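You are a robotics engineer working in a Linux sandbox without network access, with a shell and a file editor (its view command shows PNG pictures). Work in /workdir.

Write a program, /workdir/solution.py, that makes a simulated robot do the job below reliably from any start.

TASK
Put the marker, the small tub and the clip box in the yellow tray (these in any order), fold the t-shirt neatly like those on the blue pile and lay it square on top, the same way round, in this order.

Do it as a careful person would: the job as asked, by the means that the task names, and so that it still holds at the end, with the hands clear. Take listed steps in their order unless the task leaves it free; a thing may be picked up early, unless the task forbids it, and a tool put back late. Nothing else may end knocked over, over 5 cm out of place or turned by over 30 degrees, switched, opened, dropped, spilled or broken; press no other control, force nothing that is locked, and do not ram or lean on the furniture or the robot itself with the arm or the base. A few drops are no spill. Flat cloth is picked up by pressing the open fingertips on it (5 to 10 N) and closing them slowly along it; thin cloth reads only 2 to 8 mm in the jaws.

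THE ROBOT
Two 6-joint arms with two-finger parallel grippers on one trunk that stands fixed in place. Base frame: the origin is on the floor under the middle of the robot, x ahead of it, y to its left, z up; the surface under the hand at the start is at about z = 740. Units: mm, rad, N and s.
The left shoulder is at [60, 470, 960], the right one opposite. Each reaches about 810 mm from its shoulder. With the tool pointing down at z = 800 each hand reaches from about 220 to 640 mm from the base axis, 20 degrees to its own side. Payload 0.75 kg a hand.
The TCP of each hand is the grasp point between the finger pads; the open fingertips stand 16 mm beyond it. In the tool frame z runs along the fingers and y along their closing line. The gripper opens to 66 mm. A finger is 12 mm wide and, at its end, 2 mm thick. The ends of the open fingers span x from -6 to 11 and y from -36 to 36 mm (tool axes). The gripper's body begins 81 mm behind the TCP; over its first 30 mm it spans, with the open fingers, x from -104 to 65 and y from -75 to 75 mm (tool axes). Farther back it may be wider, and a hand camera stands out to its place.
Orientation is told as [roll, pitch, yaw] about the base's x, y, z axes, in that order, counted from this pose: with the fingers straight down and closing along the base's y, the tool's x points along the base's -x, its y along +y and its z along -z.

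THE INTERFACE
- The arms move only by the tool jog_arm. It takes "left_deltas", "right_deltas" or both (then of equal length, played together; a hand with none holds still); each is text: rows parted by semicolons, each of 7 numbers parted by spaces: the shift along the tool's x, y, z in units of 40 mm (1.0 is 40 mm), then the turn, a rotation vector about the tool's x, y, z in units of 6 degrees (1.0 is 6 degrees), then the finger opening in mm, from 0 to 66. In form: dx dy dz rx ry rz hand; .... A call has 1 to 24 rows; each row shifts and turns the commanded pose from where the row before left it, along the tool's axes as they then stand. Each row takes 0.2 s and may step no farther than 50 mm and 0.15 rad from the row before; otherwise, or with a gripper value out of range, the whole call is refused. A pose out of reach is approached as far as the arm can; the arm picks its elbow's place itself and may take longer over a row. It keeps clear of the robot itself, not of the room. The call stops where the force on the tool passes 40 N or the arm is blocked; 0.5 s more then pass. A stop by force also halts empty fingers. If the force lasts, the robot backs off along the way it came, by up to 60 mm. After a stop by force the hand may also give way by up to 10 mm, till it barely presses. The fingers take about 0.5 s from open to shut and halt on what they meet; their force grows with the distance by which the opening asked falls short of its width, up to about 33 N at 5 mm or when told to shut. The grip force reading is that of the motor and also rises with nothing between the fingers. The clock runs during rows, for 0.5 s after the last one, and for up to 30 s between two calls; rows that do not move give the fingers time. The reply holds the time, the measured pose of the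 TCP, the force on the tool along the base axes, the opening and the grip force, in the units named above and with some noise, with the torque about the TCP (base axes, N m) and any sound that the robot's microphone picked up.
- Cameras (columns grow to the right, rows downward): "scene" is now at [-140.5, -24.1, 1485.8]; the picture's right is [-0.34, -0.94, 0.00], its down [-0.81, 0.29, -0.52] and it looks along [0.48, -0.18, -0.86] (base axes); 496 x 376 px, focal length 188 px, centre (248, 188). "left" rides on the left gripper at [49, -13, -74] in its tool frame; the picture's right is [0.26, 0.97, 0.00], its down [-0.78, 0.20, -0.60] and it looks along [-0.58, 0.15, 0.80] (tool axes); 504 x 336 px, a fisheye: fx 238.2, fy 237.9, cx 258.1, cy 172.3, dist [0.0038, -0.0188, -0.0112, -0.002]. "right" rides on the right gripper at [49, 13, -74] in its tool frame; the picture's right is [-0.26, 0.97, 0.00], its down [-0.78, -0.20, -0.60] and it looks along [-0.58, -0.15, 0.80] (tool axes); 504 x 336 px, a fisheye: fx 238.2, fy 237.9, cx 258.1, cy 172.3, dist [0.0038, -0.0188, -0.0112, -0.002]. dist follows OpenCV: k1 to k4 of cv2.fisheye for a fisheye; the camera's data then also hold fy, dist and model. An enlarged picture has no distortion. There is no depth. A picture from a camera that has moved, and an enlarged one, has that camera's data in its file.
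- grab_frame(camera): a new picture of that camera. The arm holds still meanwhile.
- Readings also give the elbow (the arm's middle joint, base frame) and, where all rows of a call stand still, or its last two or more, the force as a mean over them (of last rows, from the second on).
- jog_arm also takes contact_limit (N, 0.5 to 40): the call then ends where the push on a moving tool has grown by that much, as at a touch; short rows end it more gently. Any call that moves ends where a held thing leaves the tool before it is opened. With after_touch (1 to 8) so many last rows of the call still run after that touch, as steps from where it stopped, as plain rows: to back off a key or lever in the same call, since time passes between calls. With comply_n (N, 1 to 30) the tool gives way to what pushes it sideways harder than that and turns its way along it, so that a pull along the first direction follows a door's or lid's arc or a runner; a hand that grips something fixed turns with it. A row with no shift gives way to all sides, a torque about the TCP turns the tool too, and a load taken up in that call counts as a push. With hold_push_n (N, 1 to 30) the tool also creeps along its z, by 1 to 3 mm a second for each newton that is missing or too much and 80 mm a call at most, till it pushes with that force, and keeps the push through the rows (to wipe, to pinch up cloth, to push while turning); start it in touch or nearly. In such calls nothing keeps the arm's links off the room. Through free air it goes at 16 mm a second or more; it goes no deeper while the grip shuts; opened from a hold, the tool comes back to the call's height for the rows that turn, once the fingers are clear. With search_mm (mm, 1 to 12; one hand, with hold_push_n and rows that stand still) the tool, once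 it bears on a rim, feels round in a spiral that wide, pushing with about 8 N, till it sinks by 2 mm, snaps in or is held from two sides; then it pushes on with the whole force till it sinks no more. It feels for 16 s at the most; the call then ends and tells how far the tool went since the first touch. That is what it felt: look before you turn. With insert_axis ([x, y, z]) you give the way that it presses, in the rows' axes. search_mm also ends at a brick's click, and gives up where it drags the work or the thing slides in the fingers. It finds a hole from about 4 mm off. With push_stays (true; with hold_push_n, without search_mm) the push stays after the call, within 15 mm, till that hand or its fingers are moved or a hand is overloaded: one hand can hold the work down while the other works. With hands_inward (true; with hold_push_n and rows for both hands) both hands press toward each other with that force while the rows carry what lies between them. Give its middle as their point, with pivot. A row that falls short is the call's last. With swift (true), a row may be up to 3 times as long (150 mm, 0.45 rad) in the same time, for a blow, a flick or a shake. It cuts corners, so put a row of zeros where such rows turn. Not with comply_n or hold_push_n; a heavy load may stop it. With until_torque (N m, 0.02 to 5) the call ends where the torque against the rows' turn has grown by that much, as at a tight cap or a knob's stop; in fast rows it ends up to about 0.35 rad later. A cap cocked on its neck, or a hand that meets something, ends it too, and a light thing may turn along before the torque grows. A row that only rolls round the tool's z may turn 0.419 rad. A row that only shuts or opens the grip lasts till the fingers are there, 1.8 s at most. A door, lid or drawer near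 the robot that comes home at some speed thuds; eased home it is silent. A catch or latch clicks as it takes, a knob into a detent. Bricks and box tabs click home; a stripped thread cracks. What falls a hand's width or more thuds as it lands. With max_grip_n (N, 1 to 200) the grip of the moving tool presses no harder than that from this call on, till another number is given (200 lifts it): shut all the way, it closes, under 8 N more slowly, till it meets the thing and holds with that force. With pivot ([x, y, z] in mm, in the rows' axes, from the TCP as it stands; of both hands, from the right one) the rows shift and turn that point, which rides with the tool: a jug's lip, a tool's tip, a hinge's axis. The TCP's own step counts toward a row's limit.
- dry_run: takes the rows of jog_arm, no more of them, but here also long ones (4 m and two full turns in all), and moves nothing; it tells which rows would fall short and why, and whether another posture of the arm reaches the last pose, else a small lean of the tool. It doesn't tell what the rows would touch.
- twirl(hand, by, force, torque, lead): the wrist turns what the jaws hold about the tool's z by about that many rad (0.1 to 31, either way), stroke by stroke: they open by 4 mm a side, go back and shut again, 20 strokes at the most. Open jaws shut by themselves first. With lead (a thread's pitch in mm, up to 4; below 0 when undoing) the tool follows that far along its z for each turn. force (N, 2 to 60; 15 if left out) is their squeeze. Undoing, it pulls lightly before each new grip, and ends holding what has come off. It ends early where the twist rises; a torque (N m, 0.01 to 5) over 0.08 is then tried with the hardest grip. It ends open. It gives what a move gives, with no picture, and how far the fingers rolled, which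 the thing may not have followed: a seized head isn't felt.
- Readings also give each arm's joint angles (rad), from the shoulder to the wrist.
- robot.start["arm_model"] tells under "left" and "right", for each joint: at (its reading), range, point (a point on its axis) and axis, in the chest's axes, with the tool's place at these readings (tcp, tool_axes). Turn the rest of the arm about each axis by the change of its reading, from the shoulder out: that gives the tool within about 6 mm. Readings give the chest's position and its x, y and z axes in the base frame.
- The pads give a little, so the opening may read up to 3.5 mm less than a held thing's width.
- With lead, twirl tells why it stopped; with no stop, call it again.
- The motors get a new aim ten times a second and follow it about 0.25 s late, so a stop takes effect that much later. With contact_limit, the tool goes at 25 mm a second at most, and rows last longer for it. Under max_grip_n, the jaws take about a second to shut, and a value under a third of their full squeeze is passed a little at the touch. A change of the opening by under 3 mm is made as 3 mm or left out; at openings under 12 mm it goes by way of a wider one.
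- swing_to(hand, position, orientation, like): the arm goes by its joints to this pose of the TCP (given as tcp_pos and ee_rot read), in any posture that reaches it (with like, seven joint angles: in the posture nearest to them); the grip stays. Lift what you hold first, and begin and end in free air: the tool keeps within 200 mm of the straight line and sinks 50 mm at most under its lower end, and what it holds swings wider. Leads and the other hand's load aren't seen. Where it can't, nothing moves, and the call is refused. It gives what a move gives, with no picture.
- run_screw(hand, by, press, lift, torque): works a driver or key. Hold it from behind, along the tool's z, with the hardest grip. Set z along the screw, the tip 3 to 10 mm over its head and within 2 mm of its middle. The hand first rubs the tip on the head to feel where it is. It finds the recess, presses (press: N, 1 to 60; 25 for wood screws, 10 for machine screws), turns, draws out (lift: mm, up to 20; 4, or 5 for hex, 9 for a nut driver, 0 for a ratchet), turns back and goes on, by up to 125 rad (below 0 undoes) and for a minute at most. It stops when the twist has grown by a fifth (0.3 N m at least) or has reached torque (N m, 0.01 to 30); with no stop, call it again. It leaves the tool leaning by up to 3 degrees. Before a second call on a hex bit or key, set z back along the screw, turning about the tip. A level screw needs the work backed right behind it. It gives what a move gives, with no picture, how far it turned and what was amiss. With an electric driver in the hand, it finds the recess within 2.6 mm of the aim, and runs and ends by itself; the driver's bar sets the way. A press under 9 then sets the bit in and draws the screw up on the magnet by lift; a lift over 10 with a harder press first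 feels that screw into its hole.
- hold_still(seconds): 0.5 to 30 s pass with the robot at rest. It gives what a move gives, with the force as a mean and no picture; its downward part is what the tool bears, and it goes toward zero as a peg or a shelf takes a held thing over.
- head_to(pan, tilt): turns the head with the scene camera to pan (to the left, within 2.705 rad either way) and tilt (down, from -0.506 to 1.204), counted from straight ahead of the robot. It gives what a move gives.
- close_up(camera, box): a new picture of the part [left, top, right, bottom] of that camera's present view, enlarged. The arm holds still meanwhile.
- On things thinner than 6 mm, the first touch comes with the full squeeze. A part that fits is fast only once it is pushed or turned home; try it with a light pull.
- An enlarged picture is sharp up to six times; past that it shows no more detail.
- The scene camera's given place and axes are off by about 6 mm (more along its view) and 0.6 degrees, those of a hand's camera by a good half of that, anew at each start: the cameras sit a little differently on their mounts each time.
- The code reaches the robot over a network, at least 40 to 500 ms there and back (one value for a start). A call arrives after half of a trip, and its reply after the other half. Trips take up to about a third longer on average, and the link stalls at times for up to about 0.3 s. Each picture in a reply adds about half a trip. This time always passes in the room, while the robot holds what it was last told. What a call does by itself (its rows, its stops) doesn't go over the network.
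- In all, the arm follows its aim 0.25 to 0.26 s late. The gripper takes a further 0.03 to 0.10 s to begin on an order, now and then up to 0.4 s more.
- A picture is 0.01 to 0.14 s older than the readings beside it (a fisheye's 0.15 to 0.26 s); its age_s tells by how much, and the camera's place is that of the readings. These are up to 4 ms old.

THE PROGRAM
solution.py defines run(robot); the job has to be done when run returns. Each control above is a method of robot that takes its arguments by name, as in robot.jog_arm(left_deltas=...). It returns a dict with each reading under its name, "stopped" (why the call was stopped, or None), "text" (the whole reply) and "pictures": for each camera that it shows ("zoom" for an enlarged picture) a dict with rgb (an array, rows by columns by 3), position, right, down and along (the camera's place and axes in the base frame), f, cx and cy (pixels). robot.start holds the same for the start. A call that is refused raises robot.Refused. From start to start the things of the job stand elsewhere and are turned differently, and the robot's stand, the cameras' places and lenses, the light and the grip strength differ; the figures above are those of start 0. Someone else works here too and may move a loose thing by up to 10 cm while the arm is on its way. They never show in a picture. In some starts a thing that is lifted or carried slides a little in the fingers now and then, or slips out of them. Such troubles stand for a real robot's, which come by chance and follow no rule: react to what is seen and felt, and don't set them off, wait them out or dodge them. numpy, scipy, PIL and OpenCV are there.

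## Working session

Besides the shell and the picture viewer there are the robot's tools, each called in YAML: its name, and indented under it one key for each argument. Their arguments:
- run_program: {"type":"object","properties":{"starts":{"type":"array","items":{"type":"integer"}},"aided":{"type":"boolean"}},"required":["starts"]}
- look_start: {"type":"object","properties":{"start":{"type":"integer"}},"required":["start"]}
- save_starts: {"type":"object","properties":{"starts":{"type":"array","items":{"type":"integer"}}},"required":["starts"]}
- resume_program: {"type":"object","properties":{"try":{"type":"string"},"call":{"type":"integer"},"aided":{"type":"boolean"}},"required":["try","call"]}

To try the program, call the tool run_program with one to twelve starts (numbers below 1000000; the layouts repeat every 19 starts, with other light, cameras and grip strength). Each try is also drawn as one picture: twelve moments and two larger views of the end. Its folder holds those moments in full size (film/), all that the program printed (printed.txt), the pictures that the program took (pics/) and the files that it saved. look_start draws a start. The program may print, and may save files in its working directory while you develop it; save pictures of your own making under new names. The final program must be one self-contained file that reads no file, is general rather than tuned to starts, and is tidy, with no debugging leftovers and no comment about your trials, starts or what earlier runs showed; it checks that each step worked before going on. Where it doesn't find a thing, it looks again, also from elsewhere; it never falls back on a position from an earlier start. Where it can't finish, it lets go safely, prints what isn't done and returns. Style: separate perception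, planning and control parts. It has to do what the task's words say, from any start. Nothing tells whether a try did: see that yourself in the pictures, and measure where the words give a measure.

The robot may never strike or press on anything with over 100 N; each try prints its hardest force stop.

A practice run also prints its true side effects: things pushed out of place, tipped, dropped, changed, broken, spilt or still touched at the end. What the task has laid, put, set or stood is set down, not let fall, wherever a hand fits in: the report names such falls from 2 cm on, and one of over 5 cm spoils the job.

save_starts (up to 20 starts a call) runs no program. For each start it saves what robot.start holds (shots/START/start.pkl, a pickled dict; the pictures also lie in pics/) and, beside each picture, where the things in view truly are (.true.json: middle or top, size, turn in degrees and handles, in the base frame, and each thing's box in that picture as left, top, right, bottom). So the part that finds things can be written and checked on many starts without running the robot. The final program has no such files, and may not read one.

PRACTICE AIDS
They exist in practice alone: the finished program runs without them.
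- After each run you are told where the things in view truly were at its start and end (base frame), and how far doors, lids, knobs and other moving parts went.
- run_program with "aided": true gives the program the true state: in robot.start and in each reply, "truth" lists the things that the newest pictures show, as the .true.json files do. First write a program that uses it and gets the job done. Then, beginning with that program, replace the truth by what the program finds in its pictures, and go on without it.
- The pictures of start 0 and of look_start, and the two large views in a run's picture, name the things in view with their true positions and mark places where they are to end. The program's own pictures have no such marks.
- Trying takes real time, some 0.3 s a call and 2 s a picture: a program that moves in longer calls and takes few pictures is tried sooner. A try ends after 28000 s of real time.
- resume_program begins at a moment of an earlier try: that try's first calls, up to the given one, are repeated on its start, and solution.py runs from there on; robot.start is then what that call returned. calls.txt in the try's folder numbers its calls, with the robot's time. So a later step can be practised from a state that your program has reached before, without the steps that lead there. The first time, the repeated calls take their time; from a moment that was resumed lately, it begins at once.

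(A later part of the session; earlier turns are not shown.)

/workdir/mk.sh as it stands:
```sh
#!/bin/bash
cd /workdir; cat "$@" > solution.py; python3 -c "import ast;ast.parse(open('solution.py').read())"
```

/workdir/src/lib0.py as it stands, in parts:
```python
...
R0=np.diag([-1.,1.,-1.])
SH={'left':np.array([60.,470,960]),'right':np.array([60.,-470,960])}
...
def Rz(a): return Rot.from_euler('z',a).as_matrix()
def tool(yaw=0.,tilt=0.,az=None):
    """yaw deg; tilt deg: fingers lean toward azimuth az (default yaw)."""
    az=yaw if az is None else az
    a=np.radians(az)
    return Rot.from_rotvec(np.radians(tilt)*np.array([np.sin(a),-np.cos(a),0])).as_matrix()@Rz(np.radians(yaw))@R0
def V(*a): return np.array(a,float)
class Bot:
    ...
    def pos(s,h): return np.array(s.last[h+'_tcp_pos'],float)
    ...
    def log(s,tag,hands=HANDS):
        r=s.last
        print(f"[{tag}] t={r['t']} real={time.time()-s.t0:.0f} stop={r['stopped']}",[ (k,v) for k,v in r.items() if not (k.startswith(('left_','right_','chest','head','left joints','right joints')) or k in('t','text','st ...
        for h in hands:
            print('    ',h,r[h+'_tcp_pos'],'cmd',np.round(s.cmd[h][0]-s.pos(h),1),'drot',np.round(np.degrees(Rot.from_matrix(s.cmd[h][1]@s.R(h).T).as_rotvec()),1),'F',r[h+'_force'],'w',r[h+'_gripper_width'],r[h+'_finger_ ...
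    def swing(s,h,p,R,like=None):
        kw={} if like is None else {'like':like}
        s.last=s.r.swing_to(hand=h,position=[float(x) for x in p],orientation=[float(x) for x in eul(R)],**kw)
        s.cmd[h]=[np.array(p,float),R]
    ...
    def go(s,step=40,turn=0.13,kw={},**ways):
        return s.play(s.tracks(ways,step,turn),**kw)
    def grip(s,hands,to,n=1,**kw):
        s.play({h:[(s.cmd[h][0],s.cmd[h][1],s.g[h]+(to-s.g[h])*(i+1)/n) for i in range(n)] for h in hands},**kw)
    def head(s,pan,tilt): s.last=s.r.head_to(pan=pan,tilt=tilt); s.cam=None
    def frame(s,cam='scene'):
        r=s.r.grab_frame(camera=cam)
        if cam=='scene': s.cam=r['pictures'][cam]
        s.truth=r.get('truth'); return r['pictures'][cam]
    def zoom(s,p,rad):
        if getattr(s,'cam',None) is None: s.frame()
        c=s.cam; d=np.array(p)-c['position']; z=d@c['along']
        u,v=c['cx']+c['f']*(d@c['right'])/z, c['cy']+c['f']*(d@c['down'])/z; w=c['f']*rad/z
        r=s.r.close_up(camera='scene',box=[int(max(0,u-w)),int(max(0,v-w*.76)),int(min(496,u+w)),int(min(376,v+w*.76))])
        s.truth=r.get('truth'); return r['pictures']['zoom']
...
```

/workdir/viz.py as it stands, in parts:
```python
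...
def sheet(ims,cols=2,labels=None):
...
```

run_program:
  starts: [0]
  aided: true

```text
start 0: the program ran to its end; ended at 33 s after 23 calls; force stops 0; side effects: work tee is still touched; picture: runs/004_start0/film.png
truly, at the start (base frame, mm): marker middle [644.0, 165.0, 750.0], turned -50.0 degrees; yellow tray top [347.0, 167.0, 744.0], turned -89.0 degrees; small tub middle [491.0, 227.0, 763.0], turned -79.0 degrees; clip box middle [515.0, 84.0, 754.0], turned -105.0 degrees; work t-shirt middle [543.0, -171.0, 757.0], its own corners (two of the hem, then the upper outer ends) [[769.0, -450.0, 742.0], [291.0, -436.0, 742.0], [457.0, 14.0, 743.0], [637.0, -1.0, 741.0]], the middle of its top edge [566.0, -48.0, 776.0], 49% lying open; yellow tray middle [347.0, 167.0, 755.0], turned -89.0 degrees
truly, at the end (base frame, mm): marker middle [644.0, 165.0, 750.0], turned -50.0 degrees; yellow tray top [347.0, 167.0, 744.0], turned -89.0 degrees; small tub middle [491.0, 227.0, 763.0], turned -79.0 degrees; clip box middle [515.0, 84.0, 754.0], turned -105.0 degrees; work t-shirt middle [455.0, -192.0, 1071.0], its own corners (two of the hem, then the upper outer ends) [[429.0, -295.0, 1043.0], [442.0, -199.0, 1446.0], [373.0, -203.0, 976.0], [440.0, -239.0, 741.0]], the middle of its top edge [417.0, -106.0, 844.0], 9% lying open
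 [0.014, -0.024, 0.004]
right_force: [-0.3, -2.2, 9.7]
right_mean force: [-1.48, -1.3, 9.44]
right_ft_torque: [-0.04, 0.08, -0.01]
right_gripper_width: 4.2
right_finger_force: 26.0
right_joint angles: [0.262, 0.304, 0.0, 2.389, 0.019, 0.422, 0.241]
right_elbow: [201.0, -432.1, 1229.1]
right joints allow a turn about the tool's z of: [2.793, -3.316]
chest position: [-0.2, 0.0, 960.1]
chest axes: [[1.0, 0.0, 0.0001], [0.0, 1.0, -0.0001], [-0.0001, 0.0001, 1.0]]
head pan, tilt: [-0.25, 0.848]
[lift] t=18.8 real=74 stop=None []
     right [318.6, -401.8, 838.0] cmd [ 6.4  1.8 12. ] drot [-0.5 -0.5  0. ] F [-0.1, 1.1, -3.0] w 4.2 24.8
   SHIRT {'centre': [536.0, -174.0, 760.0], 'corners': [[369.0, -33.0, 754.0], [304.0, -415.0, 784.0], [766.0, -452.0, 742.0], [664.0, 1.0, 742.0]], 'top_z': 835.0, 'own_corners': [[766.0, -452.0, 742.0], [294.0, -406.0, 784.0], [457.0, 14.0, 743.0], [637.0, 0.0, 741.0]], 'lies_open': 0.49, 'neck': [565.0, -49.0, 776.0]}
[lift] t=22.1 real=107 stop=None []
     right [391.7, -306.5, 1096.5] cmd [8.3 6.5 3.5] drot [-0.5  0.7 -0.1] F [-4.2, -3.0, -3.5] w 4.0 25.5
   SHIRT {'centre': [522.0, -165.0, 801.0], 'corners': [[366.0, -312.0, 1046.0], [599.0, -499.0, 742.0], [664.0, 1.0, 742.0], [426.0, 21.0, 742.0]], 'top_z': 1093.0, 'own_corners': [[599.0, -499.0, 742.0], [366.0, -312.0, 1046.0], [451.0, 11.0, 744.0], [637.0, 0.0, 741.0]], 'lies_open': 0.33, 'neck': [566.0, -50.0, 776.0]}
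[lift] t=27.0 real=142 stop=None []
     right [437.1, -210.3, 1475.3] cmd [12.9 10.3  4.7] drot [0.2 0.1 0.1] F [-3.7, -2.3, -5.7] w 3.6 24.2
   SHIRT {'centre': [457.0, -192.0, 1070.0], 'corners': [[425.0, -283.0, 878.0], [534.0, -266.0, 1062.0], [564.0, -98.0, 798.0], [415.0, -113.0, 846.0]], 'top_z': 1492.0, 'own_corners': [[445.0, -293.0, 1040.0], [442.0, -200.0, 1445.0], [367.0, -192.0, 975.0], [439.0, -238.0, 741.0]], 'lies_open': 0.09, 'neck': [424.0, -107.0, 842.0]}
[hold] t=32.9 real=160 stop=None []
     left [201.5, 701.4, 1044.0] cmd [-1.5 -1.4  6. ] drot [ 1.6 -1.1  0.3] F [0.4, -0.5, -0.4] w 65.9 0.1
     right [437.0, -209.9, 1477.9] cmd [13.   9.9  2.1] drot [-0.   0.5 -0.1] F [-2.3, -1.8, -6.0] w 3.6 24.5
   SHIRT {'centre': [455.0, -192.0, 1071.0], 'corners': [[393.0, -125.0, 851.0], [429.0, -294.0, 1043.0], [545.0, -264.0, 1051.0], [557.0, -91.0, 798.0]], 'top_z': 1493.0, 'own_corners': [[429.0, -294.0, 1043.0], [442.0, -199.0, 1446.0], [372.0, -202.0, 976.0], [440.0, -239.0, 741.0]], 'lies_open': 0.09, 'neck': [416.0, -106.0, 844.0]}
```

```bash
cd /workdir; grep -v -E '^(left|right|chest|head|t:)' runs/004_start0/printed.txt | cut -c1-400 | head -30; ls runs/004_start0/pics/*.png
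cat > pics.py <<'EOF'
import sys,glob,cv2
from viz import *
d=sorted(glob.glob(f'runs/{sys.argv[1]}*'))[0]
cols=int(sys.argv[2]) if len(sys.argv)>2 else 3
fs=[f for f in sorted(glob.glob(d+'/pics/*.png')) if '/000_' not in f]
if len(sys.argv)>3:
    sel=sys.argv[3]
    if sel in('zoom','scene','right','left'): fs=[f for f in fs if sel in os.path.basename(f)]
    else: fs=[f for f in fs if int(os.path.basename(f).split('_')[0]) in eval(sel)]
if len(sys.argv)>4: fs=eval('fs['+sys.argv[4]+']')
ims=[cv2.imread(f) for f in fs]
s=1500/cols/504
ims=[cv2.resize(i,None,fx=s,fy=s,interpolation=cv2.INTER_CUBIC if s>1 else cv2.INTER_AREA) for i in ims]
cv2.imwrite('tmp/a.png',sheet(ims,cols,[os.path.basename(f)[:-4] for f in fs]))
EOF
python3 pics.py 004
```

```text
[above] t=7.0 real=3 stop=None []
     right [327.9, -396.2, 794.2] cmd [-2.9 -3.8 -4.2] drot [-0.8  0.6 -0.2] F [1.2, -0.1, 1.1] w 50.0 0.0
[touch] t=10.0 real=9 stop=stopped in row 10 (right hand): the force on the tool changed by as much as was asked; the commanded pose now lies on the row's line, as far along as the tool got [('stopped in row 10 (right hand)', "the force on the tool changed by as much as was asked; the commanded pose now lies on the row's line, as far along as the tool got")]
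     right [330.4, -395.2, 758.5] cmd [0. 0. 0.] drot [-0.9  1.  -0.4] F [0.7, 1.5, 5.6] w 50.0 0.1
stopped in row 10 (right hand): the force on the tool changed by as much as was asked; the commanded pose now lies on the row's line, as far along as the tool got
[push] t=12.1 real=18 stop=None []
     right [331.2, -394.9, 758.7] cmd [-0.8 -0.3 -0.2] drot [-1.   1.2 -0.3] F [-3.0, -1.0, 11.0] w 50.2 0.2
[close] t=16.1 real=42 stop=None []
     right [332.3, -395.3, 758.8] cmd [-1.9  0.1 -0.3] drot [-0.8  1.4 -0.2] F [-0.3, -2.2, 9.7] w 4.2 26.0
[lift] t=18.8 real=74 stop=None []
     right [318.6, -401.8, 838.0] cmd [ 6.4  1.8 12. ] drot [-0.5 -0.5  0. ] F [-0.1, 1.1, -3.0] w 4.2 24.8
   SHIRT {'centre': [536.0, -174.0, 760.0], 'corners': [[369.0, -33.0, 754.0], [304.0, -415.0, 784.0], [766.0, -452.0, 742.0], [664.0, 1.0, 742.0]], 'top_z': 835.0, 'own_corners': [[766.0, -452.0, 742.0], [294.0, -406.0, 784.0], [457.0, 14.0, 743.0], [637.0, 0.0, 741.0]], 'lies_open': 0.49, 'neck': [565.0, -49.0, 776.0]}
[lift] t=22.1 real=107 stop=None []
     right [391.7, -306.5, 1096.5] cmd [8.3 6.5 3.5] drot [-0.5  0.7 -0.1] F [-4.2, -3.0, -3.5] w 4.0 25.5
   SHIRT {'centre': [522.0, -165.0, 801.0], 'corners': [[366.0, -312.0, 1046.0], [599.0, -499.0, 742.0], [664.0, 1.0, 742.0], [426.0, 21.0, 742.0]], 'top_z': 1093.0, 'own_corners': [[599.0, -499.0, 742.0], [366.0, -312.0, 1046.0], [451.0, 11.0, 744.0], [637.0, 0.0, 741.0]], 'lies_open': 0.33, 'neck': [566.0, -50.0, 776.0]}
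[lift] t=27.0 real=142 stop=None []
     right [437.1, -210.3, 1475.3] cmd [12.9 10.3  4.7] drot [0.2 0.1 0.1] F [-3.7, -2.3, -5.7] w 3.6 24.2
   SHIRT {'centre': [457.0, -192.0, 1070.0], 'corners': [[425.0, -283.0, 878.0], [534.0, -266.0, 1062.0], [564.0, -98.0, 798.0], [415.0, -113.0, 846.0]], 'top_z': 1492.0, 'own_corners': [[445.0, -293.0, 1040.0], [442.0, -200.0, 1445.0], [367.0, -192.0, 975.0], [439.0, -238.0, 741.0]], 'lies_open': 0.09, 'neck': [424.0, -107.0, 842.0]}
[hold] t=32.9 real=160 stop=None []
     left [201.5, 701.4, 1044.0] cmd [-1.5 -1.4  6. ] drot [ 1.6 -1.1  0.3] F [0.4, -0.5, -0.4] w 65.9 0.1
     right [437.0, -209.9, 1477.9] cmd [13.   9.9  2.1] drot [-0.   0.5 -0.1] F [-2.3, -1.8, -6.0] w 3.6 24.5
   SHIRT {'centre': [455.0, -192.0, 1071.0], 'corners': [[393.0, -125.0, 851.0], [429.0, -294.0, 1043.0], [545.0, -264.0, 1051.0], [557.0, -91.0, 798.0]], 'top_z': 1493.0, 'own_corners': [[429.0, -294.0, 1043.0], [442.0, -199.0, 1446.0], [372.0, -202.0, 976.0], [440.0, -239.0, 741.0]], 'lies_open': 0.09, 'neck': [416.0, -106.0, 844.0]}
runs/004_start0/pics/000_left.png
runs/004_start0/pics/000_right.png
runs/004_start0/pics/000_scene.png
runs/004_start0/pics/005_right.png
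runs/004_start0/pics/007_right.png
runs/004_start0/pics/011_right.png
runs/004_start0/pics/012_scene.png
runs/004_start0/pics/013_zoom.png
runs/004_start0/pics/015_right.png
runs/004_start0/pics/016_zoom.png
runs/004_start0/pics/019_right.png
runs/004_start0/pics/020_zoom.png
runs/004_start0/pics/024_scene.png
runs/004_start0/pics/025_zoom.png
runs/004_start0/pics/027_zoom.png
```

View /workdir/tmp/a.png

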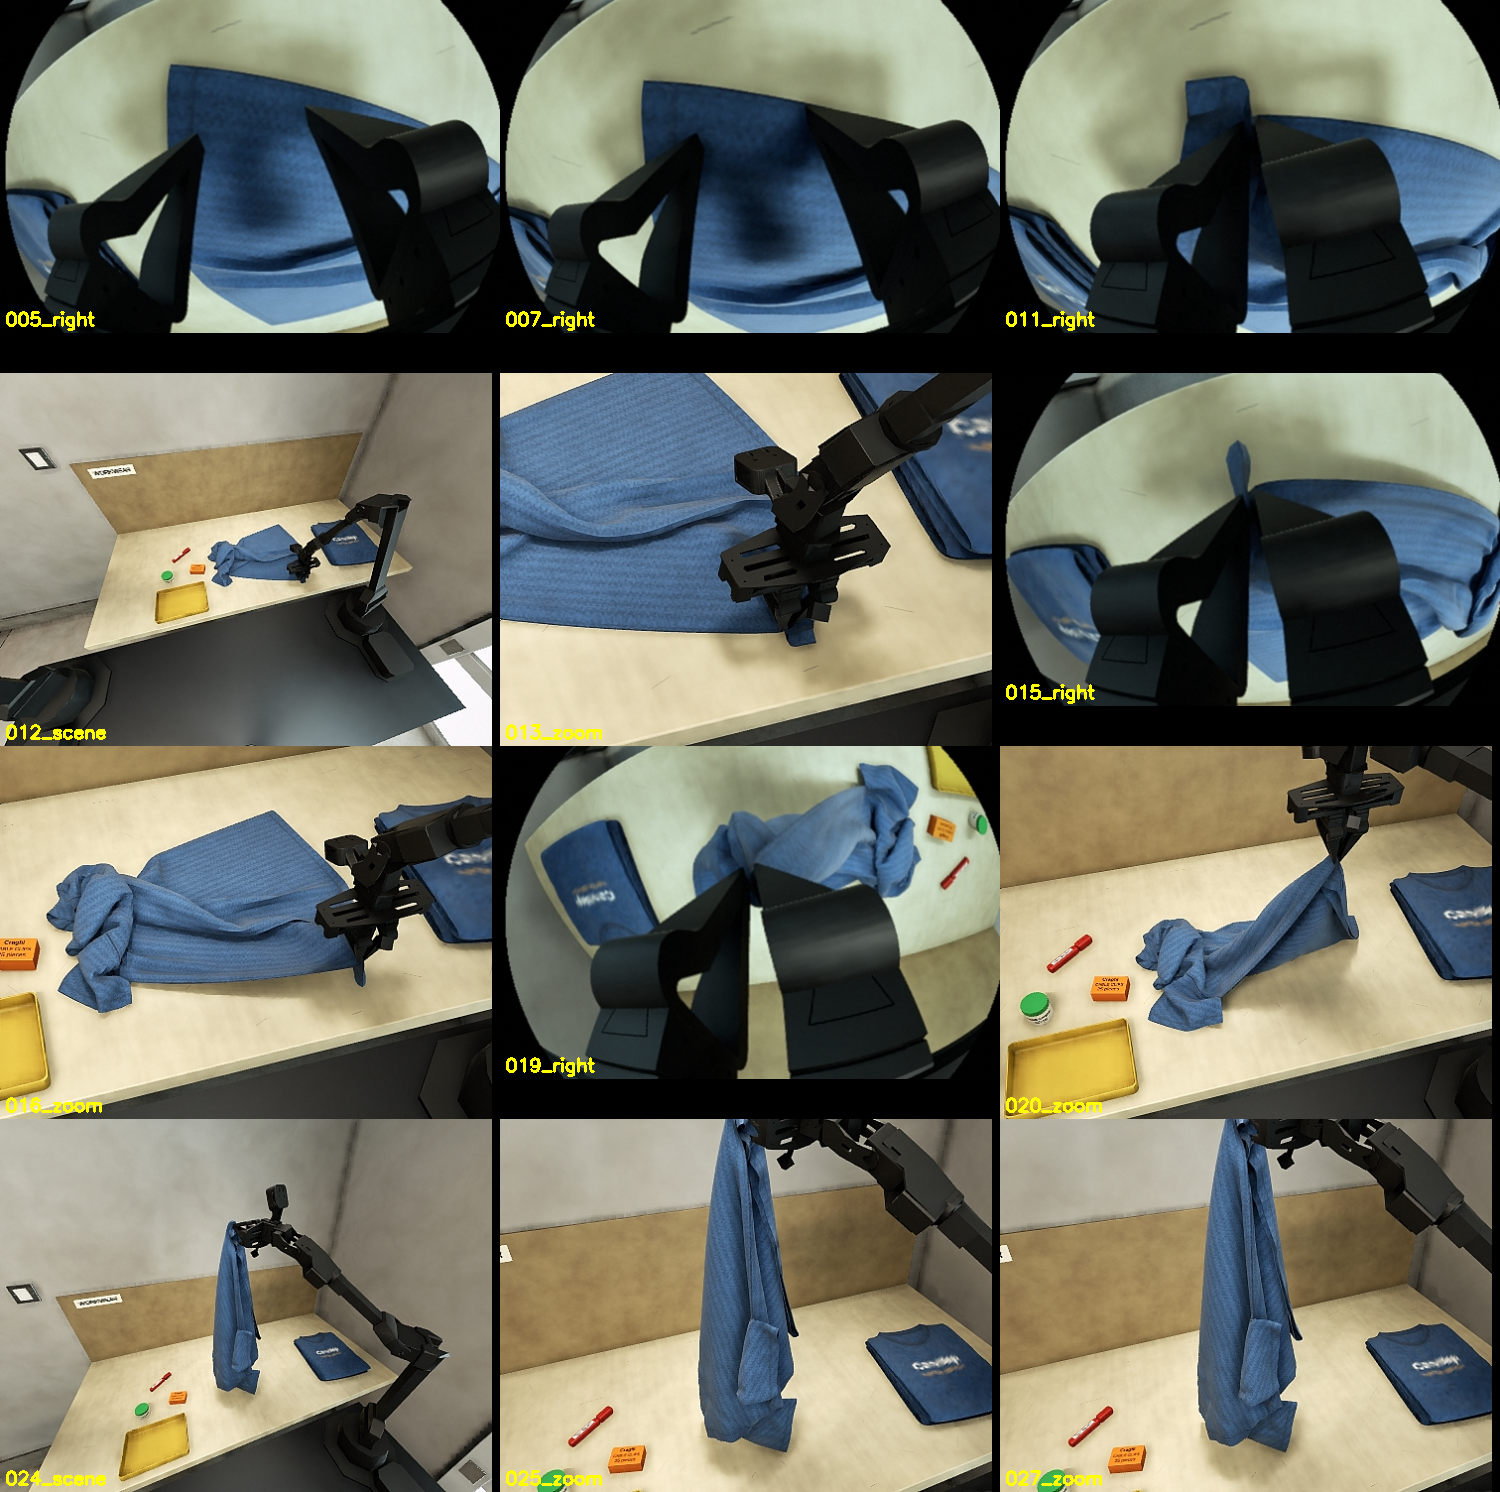

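```bash
cd /workdir; cat >> src/lib0.py <<'EOF'
def ik(h,p,R):
    w=np.array(p)-200*R[:,2]-SH[h]
    az=np.arctan2(w[1],w[0]); r=np.hypot(w[0],w[1]); d=np.hypot(r,w[2])
    dd=min(d,605.8)
    q2=np.arctan2(r,w[2])-np.arccos(np.clip((305.9**2+dd*dd-300**2)/(2*305.9*dd),-1,1))-0.1974
    q4=np.pi-np.arccos(np.clip((305.9**2+300**2-dd*dd)/(2*305.9*300),-1,1))+0.1974
    F=Rz(az)@Rot.from_euler('y',q2+q4).as_matrix()
    q5,q6,q7=Rot.from_matrix(F.T@R).as_euler('ZYZ')
    return d,np.array([az,q2,q4,q5,q6,q7])
def azim(h,p): return np.degrees(np.arctan2(p[1]-SH[h][1],p[0]-SH[h][0]))
def wrap(a,m=360): return (a+m/2)%m-m/2
def lean(h,p,yaw,maxd=588,base=0):
    """least lean (about the closing line first) that reaches p"""
    best=None
    for a in range(-50,51,2):
        for r in range(-30,31,2):
            R=Rz(np.radians(yaw))@Rot.from_euler('y',-np.radians(a)).as_matrix()@Rot.from_euler('x',np.radians(r)).as_matrix()@R0
            d=np.linalg.norm(np.array(p)-200*R[:,2]-SH[h])
            c=max(0,d-maxd)*10+abs(a-base)*.3+abs(r)*2
            if best is None or c<best[0]: best=(c,R,a,r,d)
    print('   lean',h,np.round(p),round(yaw),best[2:]); return best[1]
def settle(b,n=2,tol=2.5,**t):
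    for i in range(n):
        e={h:np.array(p)-b.pos(h) for h,p in t.items()}
        if max(np.linalg.norm(x) for x in e.values())<tol: break
        b.go(**{h:[(b.cmd[h][0]+e[h],None)] for h in t})
def thing(b,name,key='centre'):
    for t in b.truth or []:
        if t['name']==name and key in t: return t
EOF
cat > src/e2.py <<'EOF'
def run(robot):
    b=Bot(robot); b.truth=robot.start['truth']
    T={n:thing(b,n) for n in ('clip box','marker','small tub','yellow tray')}
    b.swing('right',V(170,-750,1100),tool(-60))
    b.head(-0.15,0.85); b.frame(); b.zoom((500,180,750),250); b.zoom((550,-730,780),280)
    tr=np.array(T['yellow tray']['centre']); ty=np.radians(T['yellow tray']['yaw']+90)
    for name,slot,z,op in (('small tub',(25,60),772,66),('clip box',(25,-45),761,66),('marker',(-38,0),758,45)):
        t=T[name]; p=np.array(t['centre']); p[2]=z
        yaw={'small tub':azim('left',p),'clip box':wrap(t['yaw']+45,180)-45,'marker':wrap(t['yaw']+45,180)-45}[name]
        R=lean('left',p,yaw)
        b.go(left=[(p-R[:,2]*40+V(0,0,110),R,op)]); b.frame('left')
        q=p+V(0,0,55)
        b.go(left=[(q,R)]); settle(b,left=q); b.frame('left'); b.log(name+' above',['left'])
        b.go(left=[(b.cmd['left'][0]+p-q,R)],step=12); settle(b,left=p); b.frame('left'); b.log(name+' at',['left'])
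        b.grip(['left'],0,4,max_grip_n=15); b.log('grip',['left']); b.frame('left')
        b.go(left=[(p+V(0,0,90),R)]); b.frame('left'); b.log('lift',['left']); print(thing(b,name))
        g=tr+Rz(ty)@V(*slot,0); g[2]=z+4
        Q=R if name=='small tub' else Rz(ty+np.radians(-90-yaw))@R
        b.go(left=[(g+V(0,0,80),Q)]); settle(b,left=g+V(0,0,80)); b.frame('left')
        b.go(left=[(b.cmd['left'][0]+V(0,0,-65),Q)]); 
        b.go(left=[(b.cmd['left'][0]+V(0,0,-30),Q)],step=5,kw=dict(contact_limit=4)); b.log('down',['left'])
        b.grip(['left'],min(66,b.last['left_gripper_width']+14),3)
        b.go(left=[(b.cmd['left'][0]+V(0,0,100),Q)]); b.frame('left'); print(thing(b,name))
    # tray: pinch the left rim
    p=tr+Rz(ty)@V(0,108,0); p[2]=768; R=tool(np.degrees(ty))
    b.go(left=[(p+V(0,0,60),R,30)]); settle(b,left=p+V(0,0,60)); b.frame('left')
    b.go(left=[(b.cmd['left'][0]+V(0,0,-60),R)],step=15); settle(b,left=p); b.frame('left')
    b.grip(['left'],0,4,max_grip_n=200); b.log('rim',['left'])
    q=p.copy(); q[1]=515; q[0]=380
    b.go(left=[(q,R)],step=20); b.log('tray moved',['left']); b.grip(['left'],30,3)
    b.go(left=[(q+V(0,0,120),R)]); b.frame('left');
    b.swing('left',V(170,750,1100),tool(60))
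    b.zoom((500,300,750),300); print(b.truth)
    b.swing('right',V(450,-720,1050),tool(0,-15)); b.frame('right')
    P=[t for t in b.truth if t['name'].startswith('folded')]; print(P)
    c=np.array(max(P,key=lambda t:t['centre'][2])['centre']); c[2]=810
    R=lean('right',c,azim('right',c))
    b.go(right=[(c,R,66)]); b.go(right=[(c+V(0,0,-40),R)],step=5,kw=dict(contact_limit=5)); b.log('pile top',['right']); b.frame('right')
    b.grip(['right'],66,4,hold_push_n=8); b.log('press',['right'])
    b.go(right=[(b.cmd['right'][0]+V(-30,0,0),R)],step=5,kw=dict(hold_push_n=8)); b.log('dragged',['right']); b.frame('right')
    b.go(right=[(b.cmd['right'][0]+V(0,0,150),R)]); b.frame('right')
    print([t for t in b.truth if t['name'].startswith('folded')])
    q=c+V(-240,0,0); q[2]=762; R=tool(0)
    b.go(right=[(q+V(0,0,120),R),(q,R)]); settle(b,right=q); b.log('before push',['right'])
    b.go(right=[(b.cmd['right'][0]+V(70,0,0),R)],step=8); b.log('pushed',['right']); b.frame('right')
    b.go(right=[(b.cmd['right'][0]+V(-20,0,200),R)]); b.frame('right')
    print([t for t in b.truth if t['name'].startswith('folded')])
EOF
./mk.sh src/lib0.py src/e2.py
```

```text
(no output)
```

run_program:
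  starts: [0,5,8]
  aided: true

```text
start 0: the program ran to its end; ended at 117 s after 97 calls; force stops 0; side effects: none; picture: runs/005_start0/film.png
truly, at the start (base frame, mm): marker middle [644.0, 165.0, 750.0], turned -50.0 degrees; yellow tray top [347.0, 167.0, 744.0], turned -89.0 degrees; small tub middle [491.0, 227.0, 763.0], turned -79.0 degrees; clip box middle [515.0, 84.0, 754.0], turned -105.0 degrees; work t-shirt middle [543.0, -171.0, 757.0], its own corners (two of the hem, then the upper outer ends) [[769.0, -450.0, 742.0], [291.0, -436.0, 742.0], [457.0, 14.0, 743.0], [637.0, -1.0, 741.0]], the middle of its top edge [566.0, -48.0, 776.0], 49% lying open; yellow tray middle [347.0, 167.0, 755.0], turned -89.0 degrees
truly, at the end (base frame, mm): marker middle [332.0, 398.0, 754.0], turned -95.0 degrees; yellow tray top [371.0, 400.0, 744.0], turned -92.0 degrees; small tub middle [411.0, 448.0, 767.0], turned -83.0 degrees; clip box middle [396.0, 351.0, 758.0], turned -93.0 degrees; work t-shirt middle [543.0, -171.0, 757.0], its own corners (two of the hem, then the upper outer ends) [[769.0, -450.0, 742.0], [291.0, -436.0, 742.0], [457.0, 14.0, 743.0], [637.0, -1.0, 741.0]], the middle of its top edge [566.0, -48.0, 776.0], 49% lying open; folded blue t-shirt middle [525.0, -739.0, 769.0], turned -90.0 degrees; folded blue t-shirt middle [533.0, -740.0, 749.0], turned -94.0 degrees
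', 'centre': [396.0, 351.0, 758.0], 'size': [70.0, 45.0, 28.0], 'yaw': -93.0, 'tilt': 0, 'foot_top_z': [744.0, 772.0]}, {'name': 'work t-shirt', 'centre': [543.0, -171.0, 757.0], 'corners': [[378.0, -31.0, 749.0], [291.0, -436.0, 742.0], [769.0, -450.0, 742.0], [664.0, 1.0, 742.0]], 'top_z': 820.0, 'own_corners': [[769.0, -450.0, 742.0], [291.0, -436.0, 742.0], [457.0, 14.0, 743.0], [637.0, -1.0, 741.0]], 'lies_open': 0.49, 'neck': [566.0, -48.0, 776.0]}]
[{'name': 'folded blue t-shirt', 'centre': [508.0, -749.0, 769.0], 'size': [286.0, 372.0, 20.0], 'yaw': -95.0, 'tilt': 0, 'foot_top_z': [760.0, 779.0]}, {'name': 'folded blue t-shirt', 'centre': [525.0, -752.0, 749.0], 'size': [286.0, 372.0, 20.0], 'yaw': -97.0, 'tilt': 0, 'foot_top_z': [736.0, 762.0]}]
   lean right [ 508. -749.  810.] -32 (0, 0, np.float64(530.1367748043895))
[pile top] t=101.2 real=74 stop=stopped in row 5 (right hand): the force on the tool changed by as much as was asked; the commanded pose now lies on the row's line, as far along as the tool got [('stopped in row 5 (right hand)', "the force on the tool changed by as much as was asked; the commanded pose now lies on the row's line, as far along as the tool got")]
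     right [508.7, -748.9, 793.4] cmd [0. 0. 0.] drot [-0.2 -0.2 -0.4] F [0.6, -0.8, 1.5] w 65.9 0.0
[press] t=103.1 real=77 stop=None []
     right [510.6, -750.0, 793.4] cmd [-1.9  1.1  0. ] drot [ 0.1  0.4 -0.6] F [-1.1, 0.1, 5.8] w 65.9 0.1
[dragged] t=105.0 real=80 stop=None []
     right [490.2, -747.9, 791.9] cmd [-11.5  -1.    1.5] drot [0.2 1.6 0.1] F [10.4, -3.8, 9.8] w 65.9 0.0
[{'name': 'folded blue t-shirt', 'centre': [484.0, -747.0, 769.0], 'size': [286.0, 372.0, 20.0], 'yaw': -93.0, 'tilt': 0, 'foot_top_z': [760.0, 779.0]}, {'name': 'folded blue t-shirt', 'centre': [502.0, -748.0, 749.0], 'size': [286.0, 372.0, 20.0], 'yaw': -96.0, 'tilt': 0, 'foot_top_z': [736.0, 762.0]}]
[before push] t=111.7 real=86 stop=None []
     right [265.5, -746.2, 756.4] cmd [-4.7  0.  12.4] drot [-0.5  0.4 -0.2] F [4.4, -4.1, -2.4] w 65.9 0.0
[pushed] t=114.2 real=88 stop=None []
     right [329.1, -747.1, 762.5] cmd [1.7 0.9 6.3] drot [-0.1  0.4 -0. ] F [-4.8, 3.8, 3.6] w 65.9 0.0
[{'name': 'folded blue t-shirt', 'centre': [525.0, -739.0, 769.0], 'size': [286.0, 372.0, 20.0], 'yaw': -90.0, 'tilt': 0, 'foot_top_z': [760.0, 779.0]}, {'name': 'folded blue t-shirt', 'centre': [533.0, -740.0, 749.0], 'size': [286.0, 372.0, 20.0], 'yaw': -94.0, 'tilt': 0, 'foot_top_z': [736.0, 762.0]}]

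start 5: the program ran to its end; ended at 139 s after 99 calls; force stops 0; side effects: none; picture: runs/005_start5/film.png
truly, at the start (base frame, mm): marker middle [654.0, 100.0, 750.0], turned -79.0 degrees; yellow tray top [372.0, 147.0, 744.0], turned -89.0 degrees; small tub middle [512.0, 208.0, 763.0], turned -58.0 degrees; clip box middle [518.0, 118.0, 754.0], turned -90.0 degrees; work t-shirt middle [543.0, -171.0, 757.0], its own corners (two of the hem, then the upper outer ends) [[769.0, -450.0, 742.0], [291.0, -436.0, 742.0], [457.0, 14.0, 743.0], [637.0, -1.0, 741.0]], the middle of its top edge [566.0, -48.0, 776.0], 49% lying open; yellow tray middle [372.0, 147.0, 755.0], turned -89.0 degrees
truly, at the end (base frame, mm): marker middle [328.0, 400.0, 754.0], turned -88.0 degrees; yellow tray top [356.0, 400.0, 744.0], turned -92.0 degrees; small tub middle [399.0, 450.0, 767.0], turned -61.0 degrees; clip box middle [390.0, 349.0, 758.0], turned -92.0 degrees; work t-shirt middle [543.0, -171.0, 757.0], its own corners (two of the hem, then the upper outer ends) [[769.0, -450.0, 742.0], [291.0, -436.0, 742.0], [457.0, 14.0, 743.0], [637.0, -1.0, 741.0]], the middle of its top edge [566.0, -48.0, 776.0], 49% lying open; folded blue t-shirt middle [570.0, -698.0, 769.0], turned -102.0 degrees; folded blue t-shirt middle [575.0, -696.0, 749.0], turned -105.0 degrees
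': [390.0, 349.0, 758.0], 'size': [70.0, 45.0, 28.0], 'yaw': -92.0, 'tilt': 0, 'foot_top_z': [744.0, 772.0]}, {'name': 'work t-shirt', 'centre': [543.0, -171.0, 757.0], 'corners': [[378.0, -31.0, 749.0], [291.0, -436.0, 742.0], [769.0, -450.0, 742.0], [664.0, 1.0, 742.0]], 'top_z': 820.0, 'own_corners': [[769.0, -450.0, 742.0], [291.0, -436.0, 742.0], [457.0, 14.0, 743.0], [637.0, -1.0, 741.0]], 'lies_open': 0.49, 'neck': [566.0, -48.0, 776.0]}]
[{'name': 'folded blue t-shirt', 'centre': [543.0, -707.0, 769.0], 'size': [286.0, 372.0, 20.0], 'yaw': -105.0, 'tilt': 0, 'foot_top_z': [760.0, 779.0]}, {'name': 'folded blue t-shirt', 'centre': [558.0, -701.0, 749.0], 'size': [286.0, 372.0, 20.0], 'yaw': -107.0, 'tilt': 0, 'foot_top_z': [736.0, 762.0]}]
   lean right [ 543. -707.  810.] -26 (0, 0, np.float64(540.3313798031722))
[pile top] t=119.8 real=81 stop=stopped in row 5 (right hand): the force on the tool changed by as much as was asked; the commanded pose now lies on the row's line, as far along as the tool got [('stopped in row 5 (right hand)', "the force on the tool changed by as much as was asked; the commanded pose now lies on the row's line, as far along as the tool got")]
     right [541.5, -707.9, 794.4] cmd [0. 0. 0.] drot [-0.3 -0.6  0. ] F [0.6, -0.6, 0.3] w 66.1 0.1
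[press] t=122.2 real=84 stop=None []
     right [543.9, -709.4, 793.8] cmd [-2.4  1.5  0.6] drot [ 0.1  0.3 -0. ] F [0.9, -1.1, 10.3] w 66.1 0.1
[dragged] t=124.3 real=87 stop=None []
     right [522.0, -706.8, 791.8] cmd [-10.5  -1.1   2.6] drot [ 0.6  1.2 -0.5] F [11.2, -1.7, 9.8] w 65.8 0.1
[{'name': 'folded blue t-shirt', 'centre': [524.0, -705.0, 769.0], 'size': [286.0, 372.0, 20.0], 'yaw': -105.0, 'tilt': 0, 'foot_top_z': [760.0, 779.0]}, {'name': 'folded blue t-shirt', 'centre': [539.0, -699.0, 749.0], 'size': [286.0, 372.0, 20.0], 'yaw': -107.0, 'tilt': 0, 'foot_top_z': [736.0, 762.0]}]
[before push] t=132.4 real=93 stop=None []
     right [300.5, -703.4, 757.3] cmd [-5.7 -0.7 13.3] drot [-0.1  0.1 -0.6] F [4.8, -2.6, -1.5] w 66.1 0.0
[pushed] t=135.3 real=95 stop=None []
     right [363.2, -705.6, 763.9] cmd [1.6 1.5 6.7] drot [-0.1  0.1  0.4] F [-5.1, 2.7, 2.2] w 66.1 0.0
[{'name': 'folded blue t-shirt', 'centre': [570.0, -698.0, 769.0], 'size': [286.0, 372.0, 20.0], 'yaw': -102.0, 'tilt': 0, 'foot_top_z': [760.0, 779.0]}, {'name': 'folded blue t-shirt', 'centre': [575.0, -696.0, 749.0], 'size': [286.0, 372.0, 20.0], 'yaw': -105.0, 'tilt': 0, 'foot_top_z': [736.0, 762.0]}]

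start 8: the program ran to its end; ended at 99 s after 93 calls; force stops 0; side effects: none; picture: runs/005_start8/film.png
truly, at the start (base frame, mm): marker middle [607.0, 118.0, 750.0], turned -75.0 degrees; yellow tray top [351.0, 147.0, 744.0], turned -90.0 degrees; small tub middle [510.0, 242.0, 763.0], turned -72.0 degrees; clip box middle [497.0, 83.0, 754.0], turned -129.0 degrees; work t-shirt middle [543.0, -171.0, 757.0], its own corners (two of the hem, then the upper outer ends) [[769.0, -450.0, 742.0], [291.0, -436.0, 742.0], [457.0, 14.0, 743.0], [637.0, -1.0, 741.0]], the middle of its top edge [566.0, -48.0, 776.0], 49% lying open; yellow tray middle [351.0, 147.0, 755.0], turned -90.0 degrees
truly, at the end (base frame, mm): marker middle [353.0, 405.0, 754.0], turned -81.0 degrees; yellow tray top [386.0, 404.0, 744.0], turned -86.0 degrees; small tub middle [419.0, 464.0, 767.0], turned -65.0 degrees; clip box middle [419.0, 355.0, 758.0], turned -84.0 degrees; work t-shirt middle [543.0, -171.0, 757.0], its own corners (two of the hem, then the upper outer ends) [[769.0, -450.0, 742.0], [291.0, -436.0, 742.0], [457.0, 14.0, 743.0], [637.0, 0.0, 741.0]], the middle of its top edge [566.0, -48.0, 776.0], 49% lying open; folded blue t-shirt middle [646.0, -746.0, 769.0], turned -93.0 degrees; folded blue t-shirt middle [654.0, -752.0, 749.0], turned -97.0 degrees
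tre': [419.0, 355.0, 758.0], 'size': [70.0, 45.0, 28.0], 'yaw': -84.0, 'tilt': 0, 'foot_top_z': [744.0, 772.0]}, {'name': 'work t-shirt', 'centre': [543.0, -171.0, 757.0], 'corners': [[378.0, -31.0, 749.0], [291.0, -436.0, 742.0], [769.0, -450.0, 742.0], [664.0, 1.0, 742.0]], 'top_z': 820.0, 'own_corners': [[769.0, -450.0, 742.0], [291.0, -436.0, 742.0], [457.0, 14.0, 743.0], [637.0, 0.0, 741.0]], 'lies_open': 0.49, 'neck': [566.0, -48.0, 776.0]}]
[{'name': 'folded blue t-shirt', 'centre': [633.0, -754.0, 769.0], 'size': [286.0, 372.0, 20.0], 'yaw': -101.0, 'tilt': 0, 'foot_top_z': [760.0, 779.0]}, {'name': 'folded blue t-shirt', 'centre': [648.0, -752.0, 749.0], 'size': [286.0, 372.0, 20.0], 'yaw': -103.0, 'tilt': 0, 'foot_top_z': [736.0, 762.0]}]
   lean right [ 633. -754.  810.] -26 (16, 0, np.float64(585.9173398257491))
[pile top] t=85.1 real=64 stop=stopped in row 4 (right hand): the force on the tool changed by as much as was asked; the commanded pose now lies on the row's line, as far along as the tool got [('stopped in row 4 (right hand)', "the force on the tool changed by as much as was asked; the commanded pose now lies on the row's line, as far along as the tool got")]
     right [627.8, -752.4, 793.4] cmd [0. 0. 0.] drot [-0.8 -1.3  0.2] F [-2.0, 0.9, 1.1] w 66.0 0.1
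[press] t=86.7 real=66 stop=None []
     right [631.5, -753.9, 793.3] cmd [-3.7  1.5  0.1] drot [-0.6 -0.9  0.1] F [-10.4, 4.7, 4.2] w 66.0 0.1
[dragged] t=88.5 real=69 stop=None []
     right [615.0, -751.7, 791.6] cmd [-17.2  -0.7   1.8] drot [-0.3  0.8  0.7] F [14.7, -4.8, 8.2] w 66.0 0.0
[{'name': 'folded blue t-shirt', 'centre': [610.0, -751.0, 769.0], 'size': [286.0, 372.0, 20.0], 'yaw': -99.0, 'tilt': 0, 'foot_top_z': [760.0, 779.0]}, {'name': 'folded blue t-shirt', 'centre': [627.0, -750.0, 749.0], 'size': [286.0, 372.0, 20.0], 'yaw': -102.0, 'tilt': 0, 'foot_top_z': [736.0, 762.0]}]
[before push] t=94.2 real=73 stop=None []
     right [389.8, -752.0, 755.4] cmd [-13.3  -1.4  14.1] drot [-1.  -0.7  0.5] F [6.5, -2.3, 0.4] w 66.0 0.1
[pushed] t=96.7 real=75 stop=None []
     right [449.9, -755.1, 761.5] cmd [-3.4  1.7  8. ] drot [-0.4 -0.8  0.2] F [-7.1, 3.7, 1.8] w 66.0 0.2
[{'name': 'folded blue t-shirt', 'centre': [646.0, -746.0, 769.0], 'size': [286.0, 372.0, 20.0], 'yaw': -93.0, 'tilt': 0, 'foot_top_z': [760.0, 779.0]}, {'name': 'folded blue t-shirt', 'centre': [654.0, -752.0, 749.0], 'size': [286.0, 372.0, 20.0], 'yaw': -97.0, 'tilt': 0, 'foot_top_z': [736.0, 762.0]}]
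```

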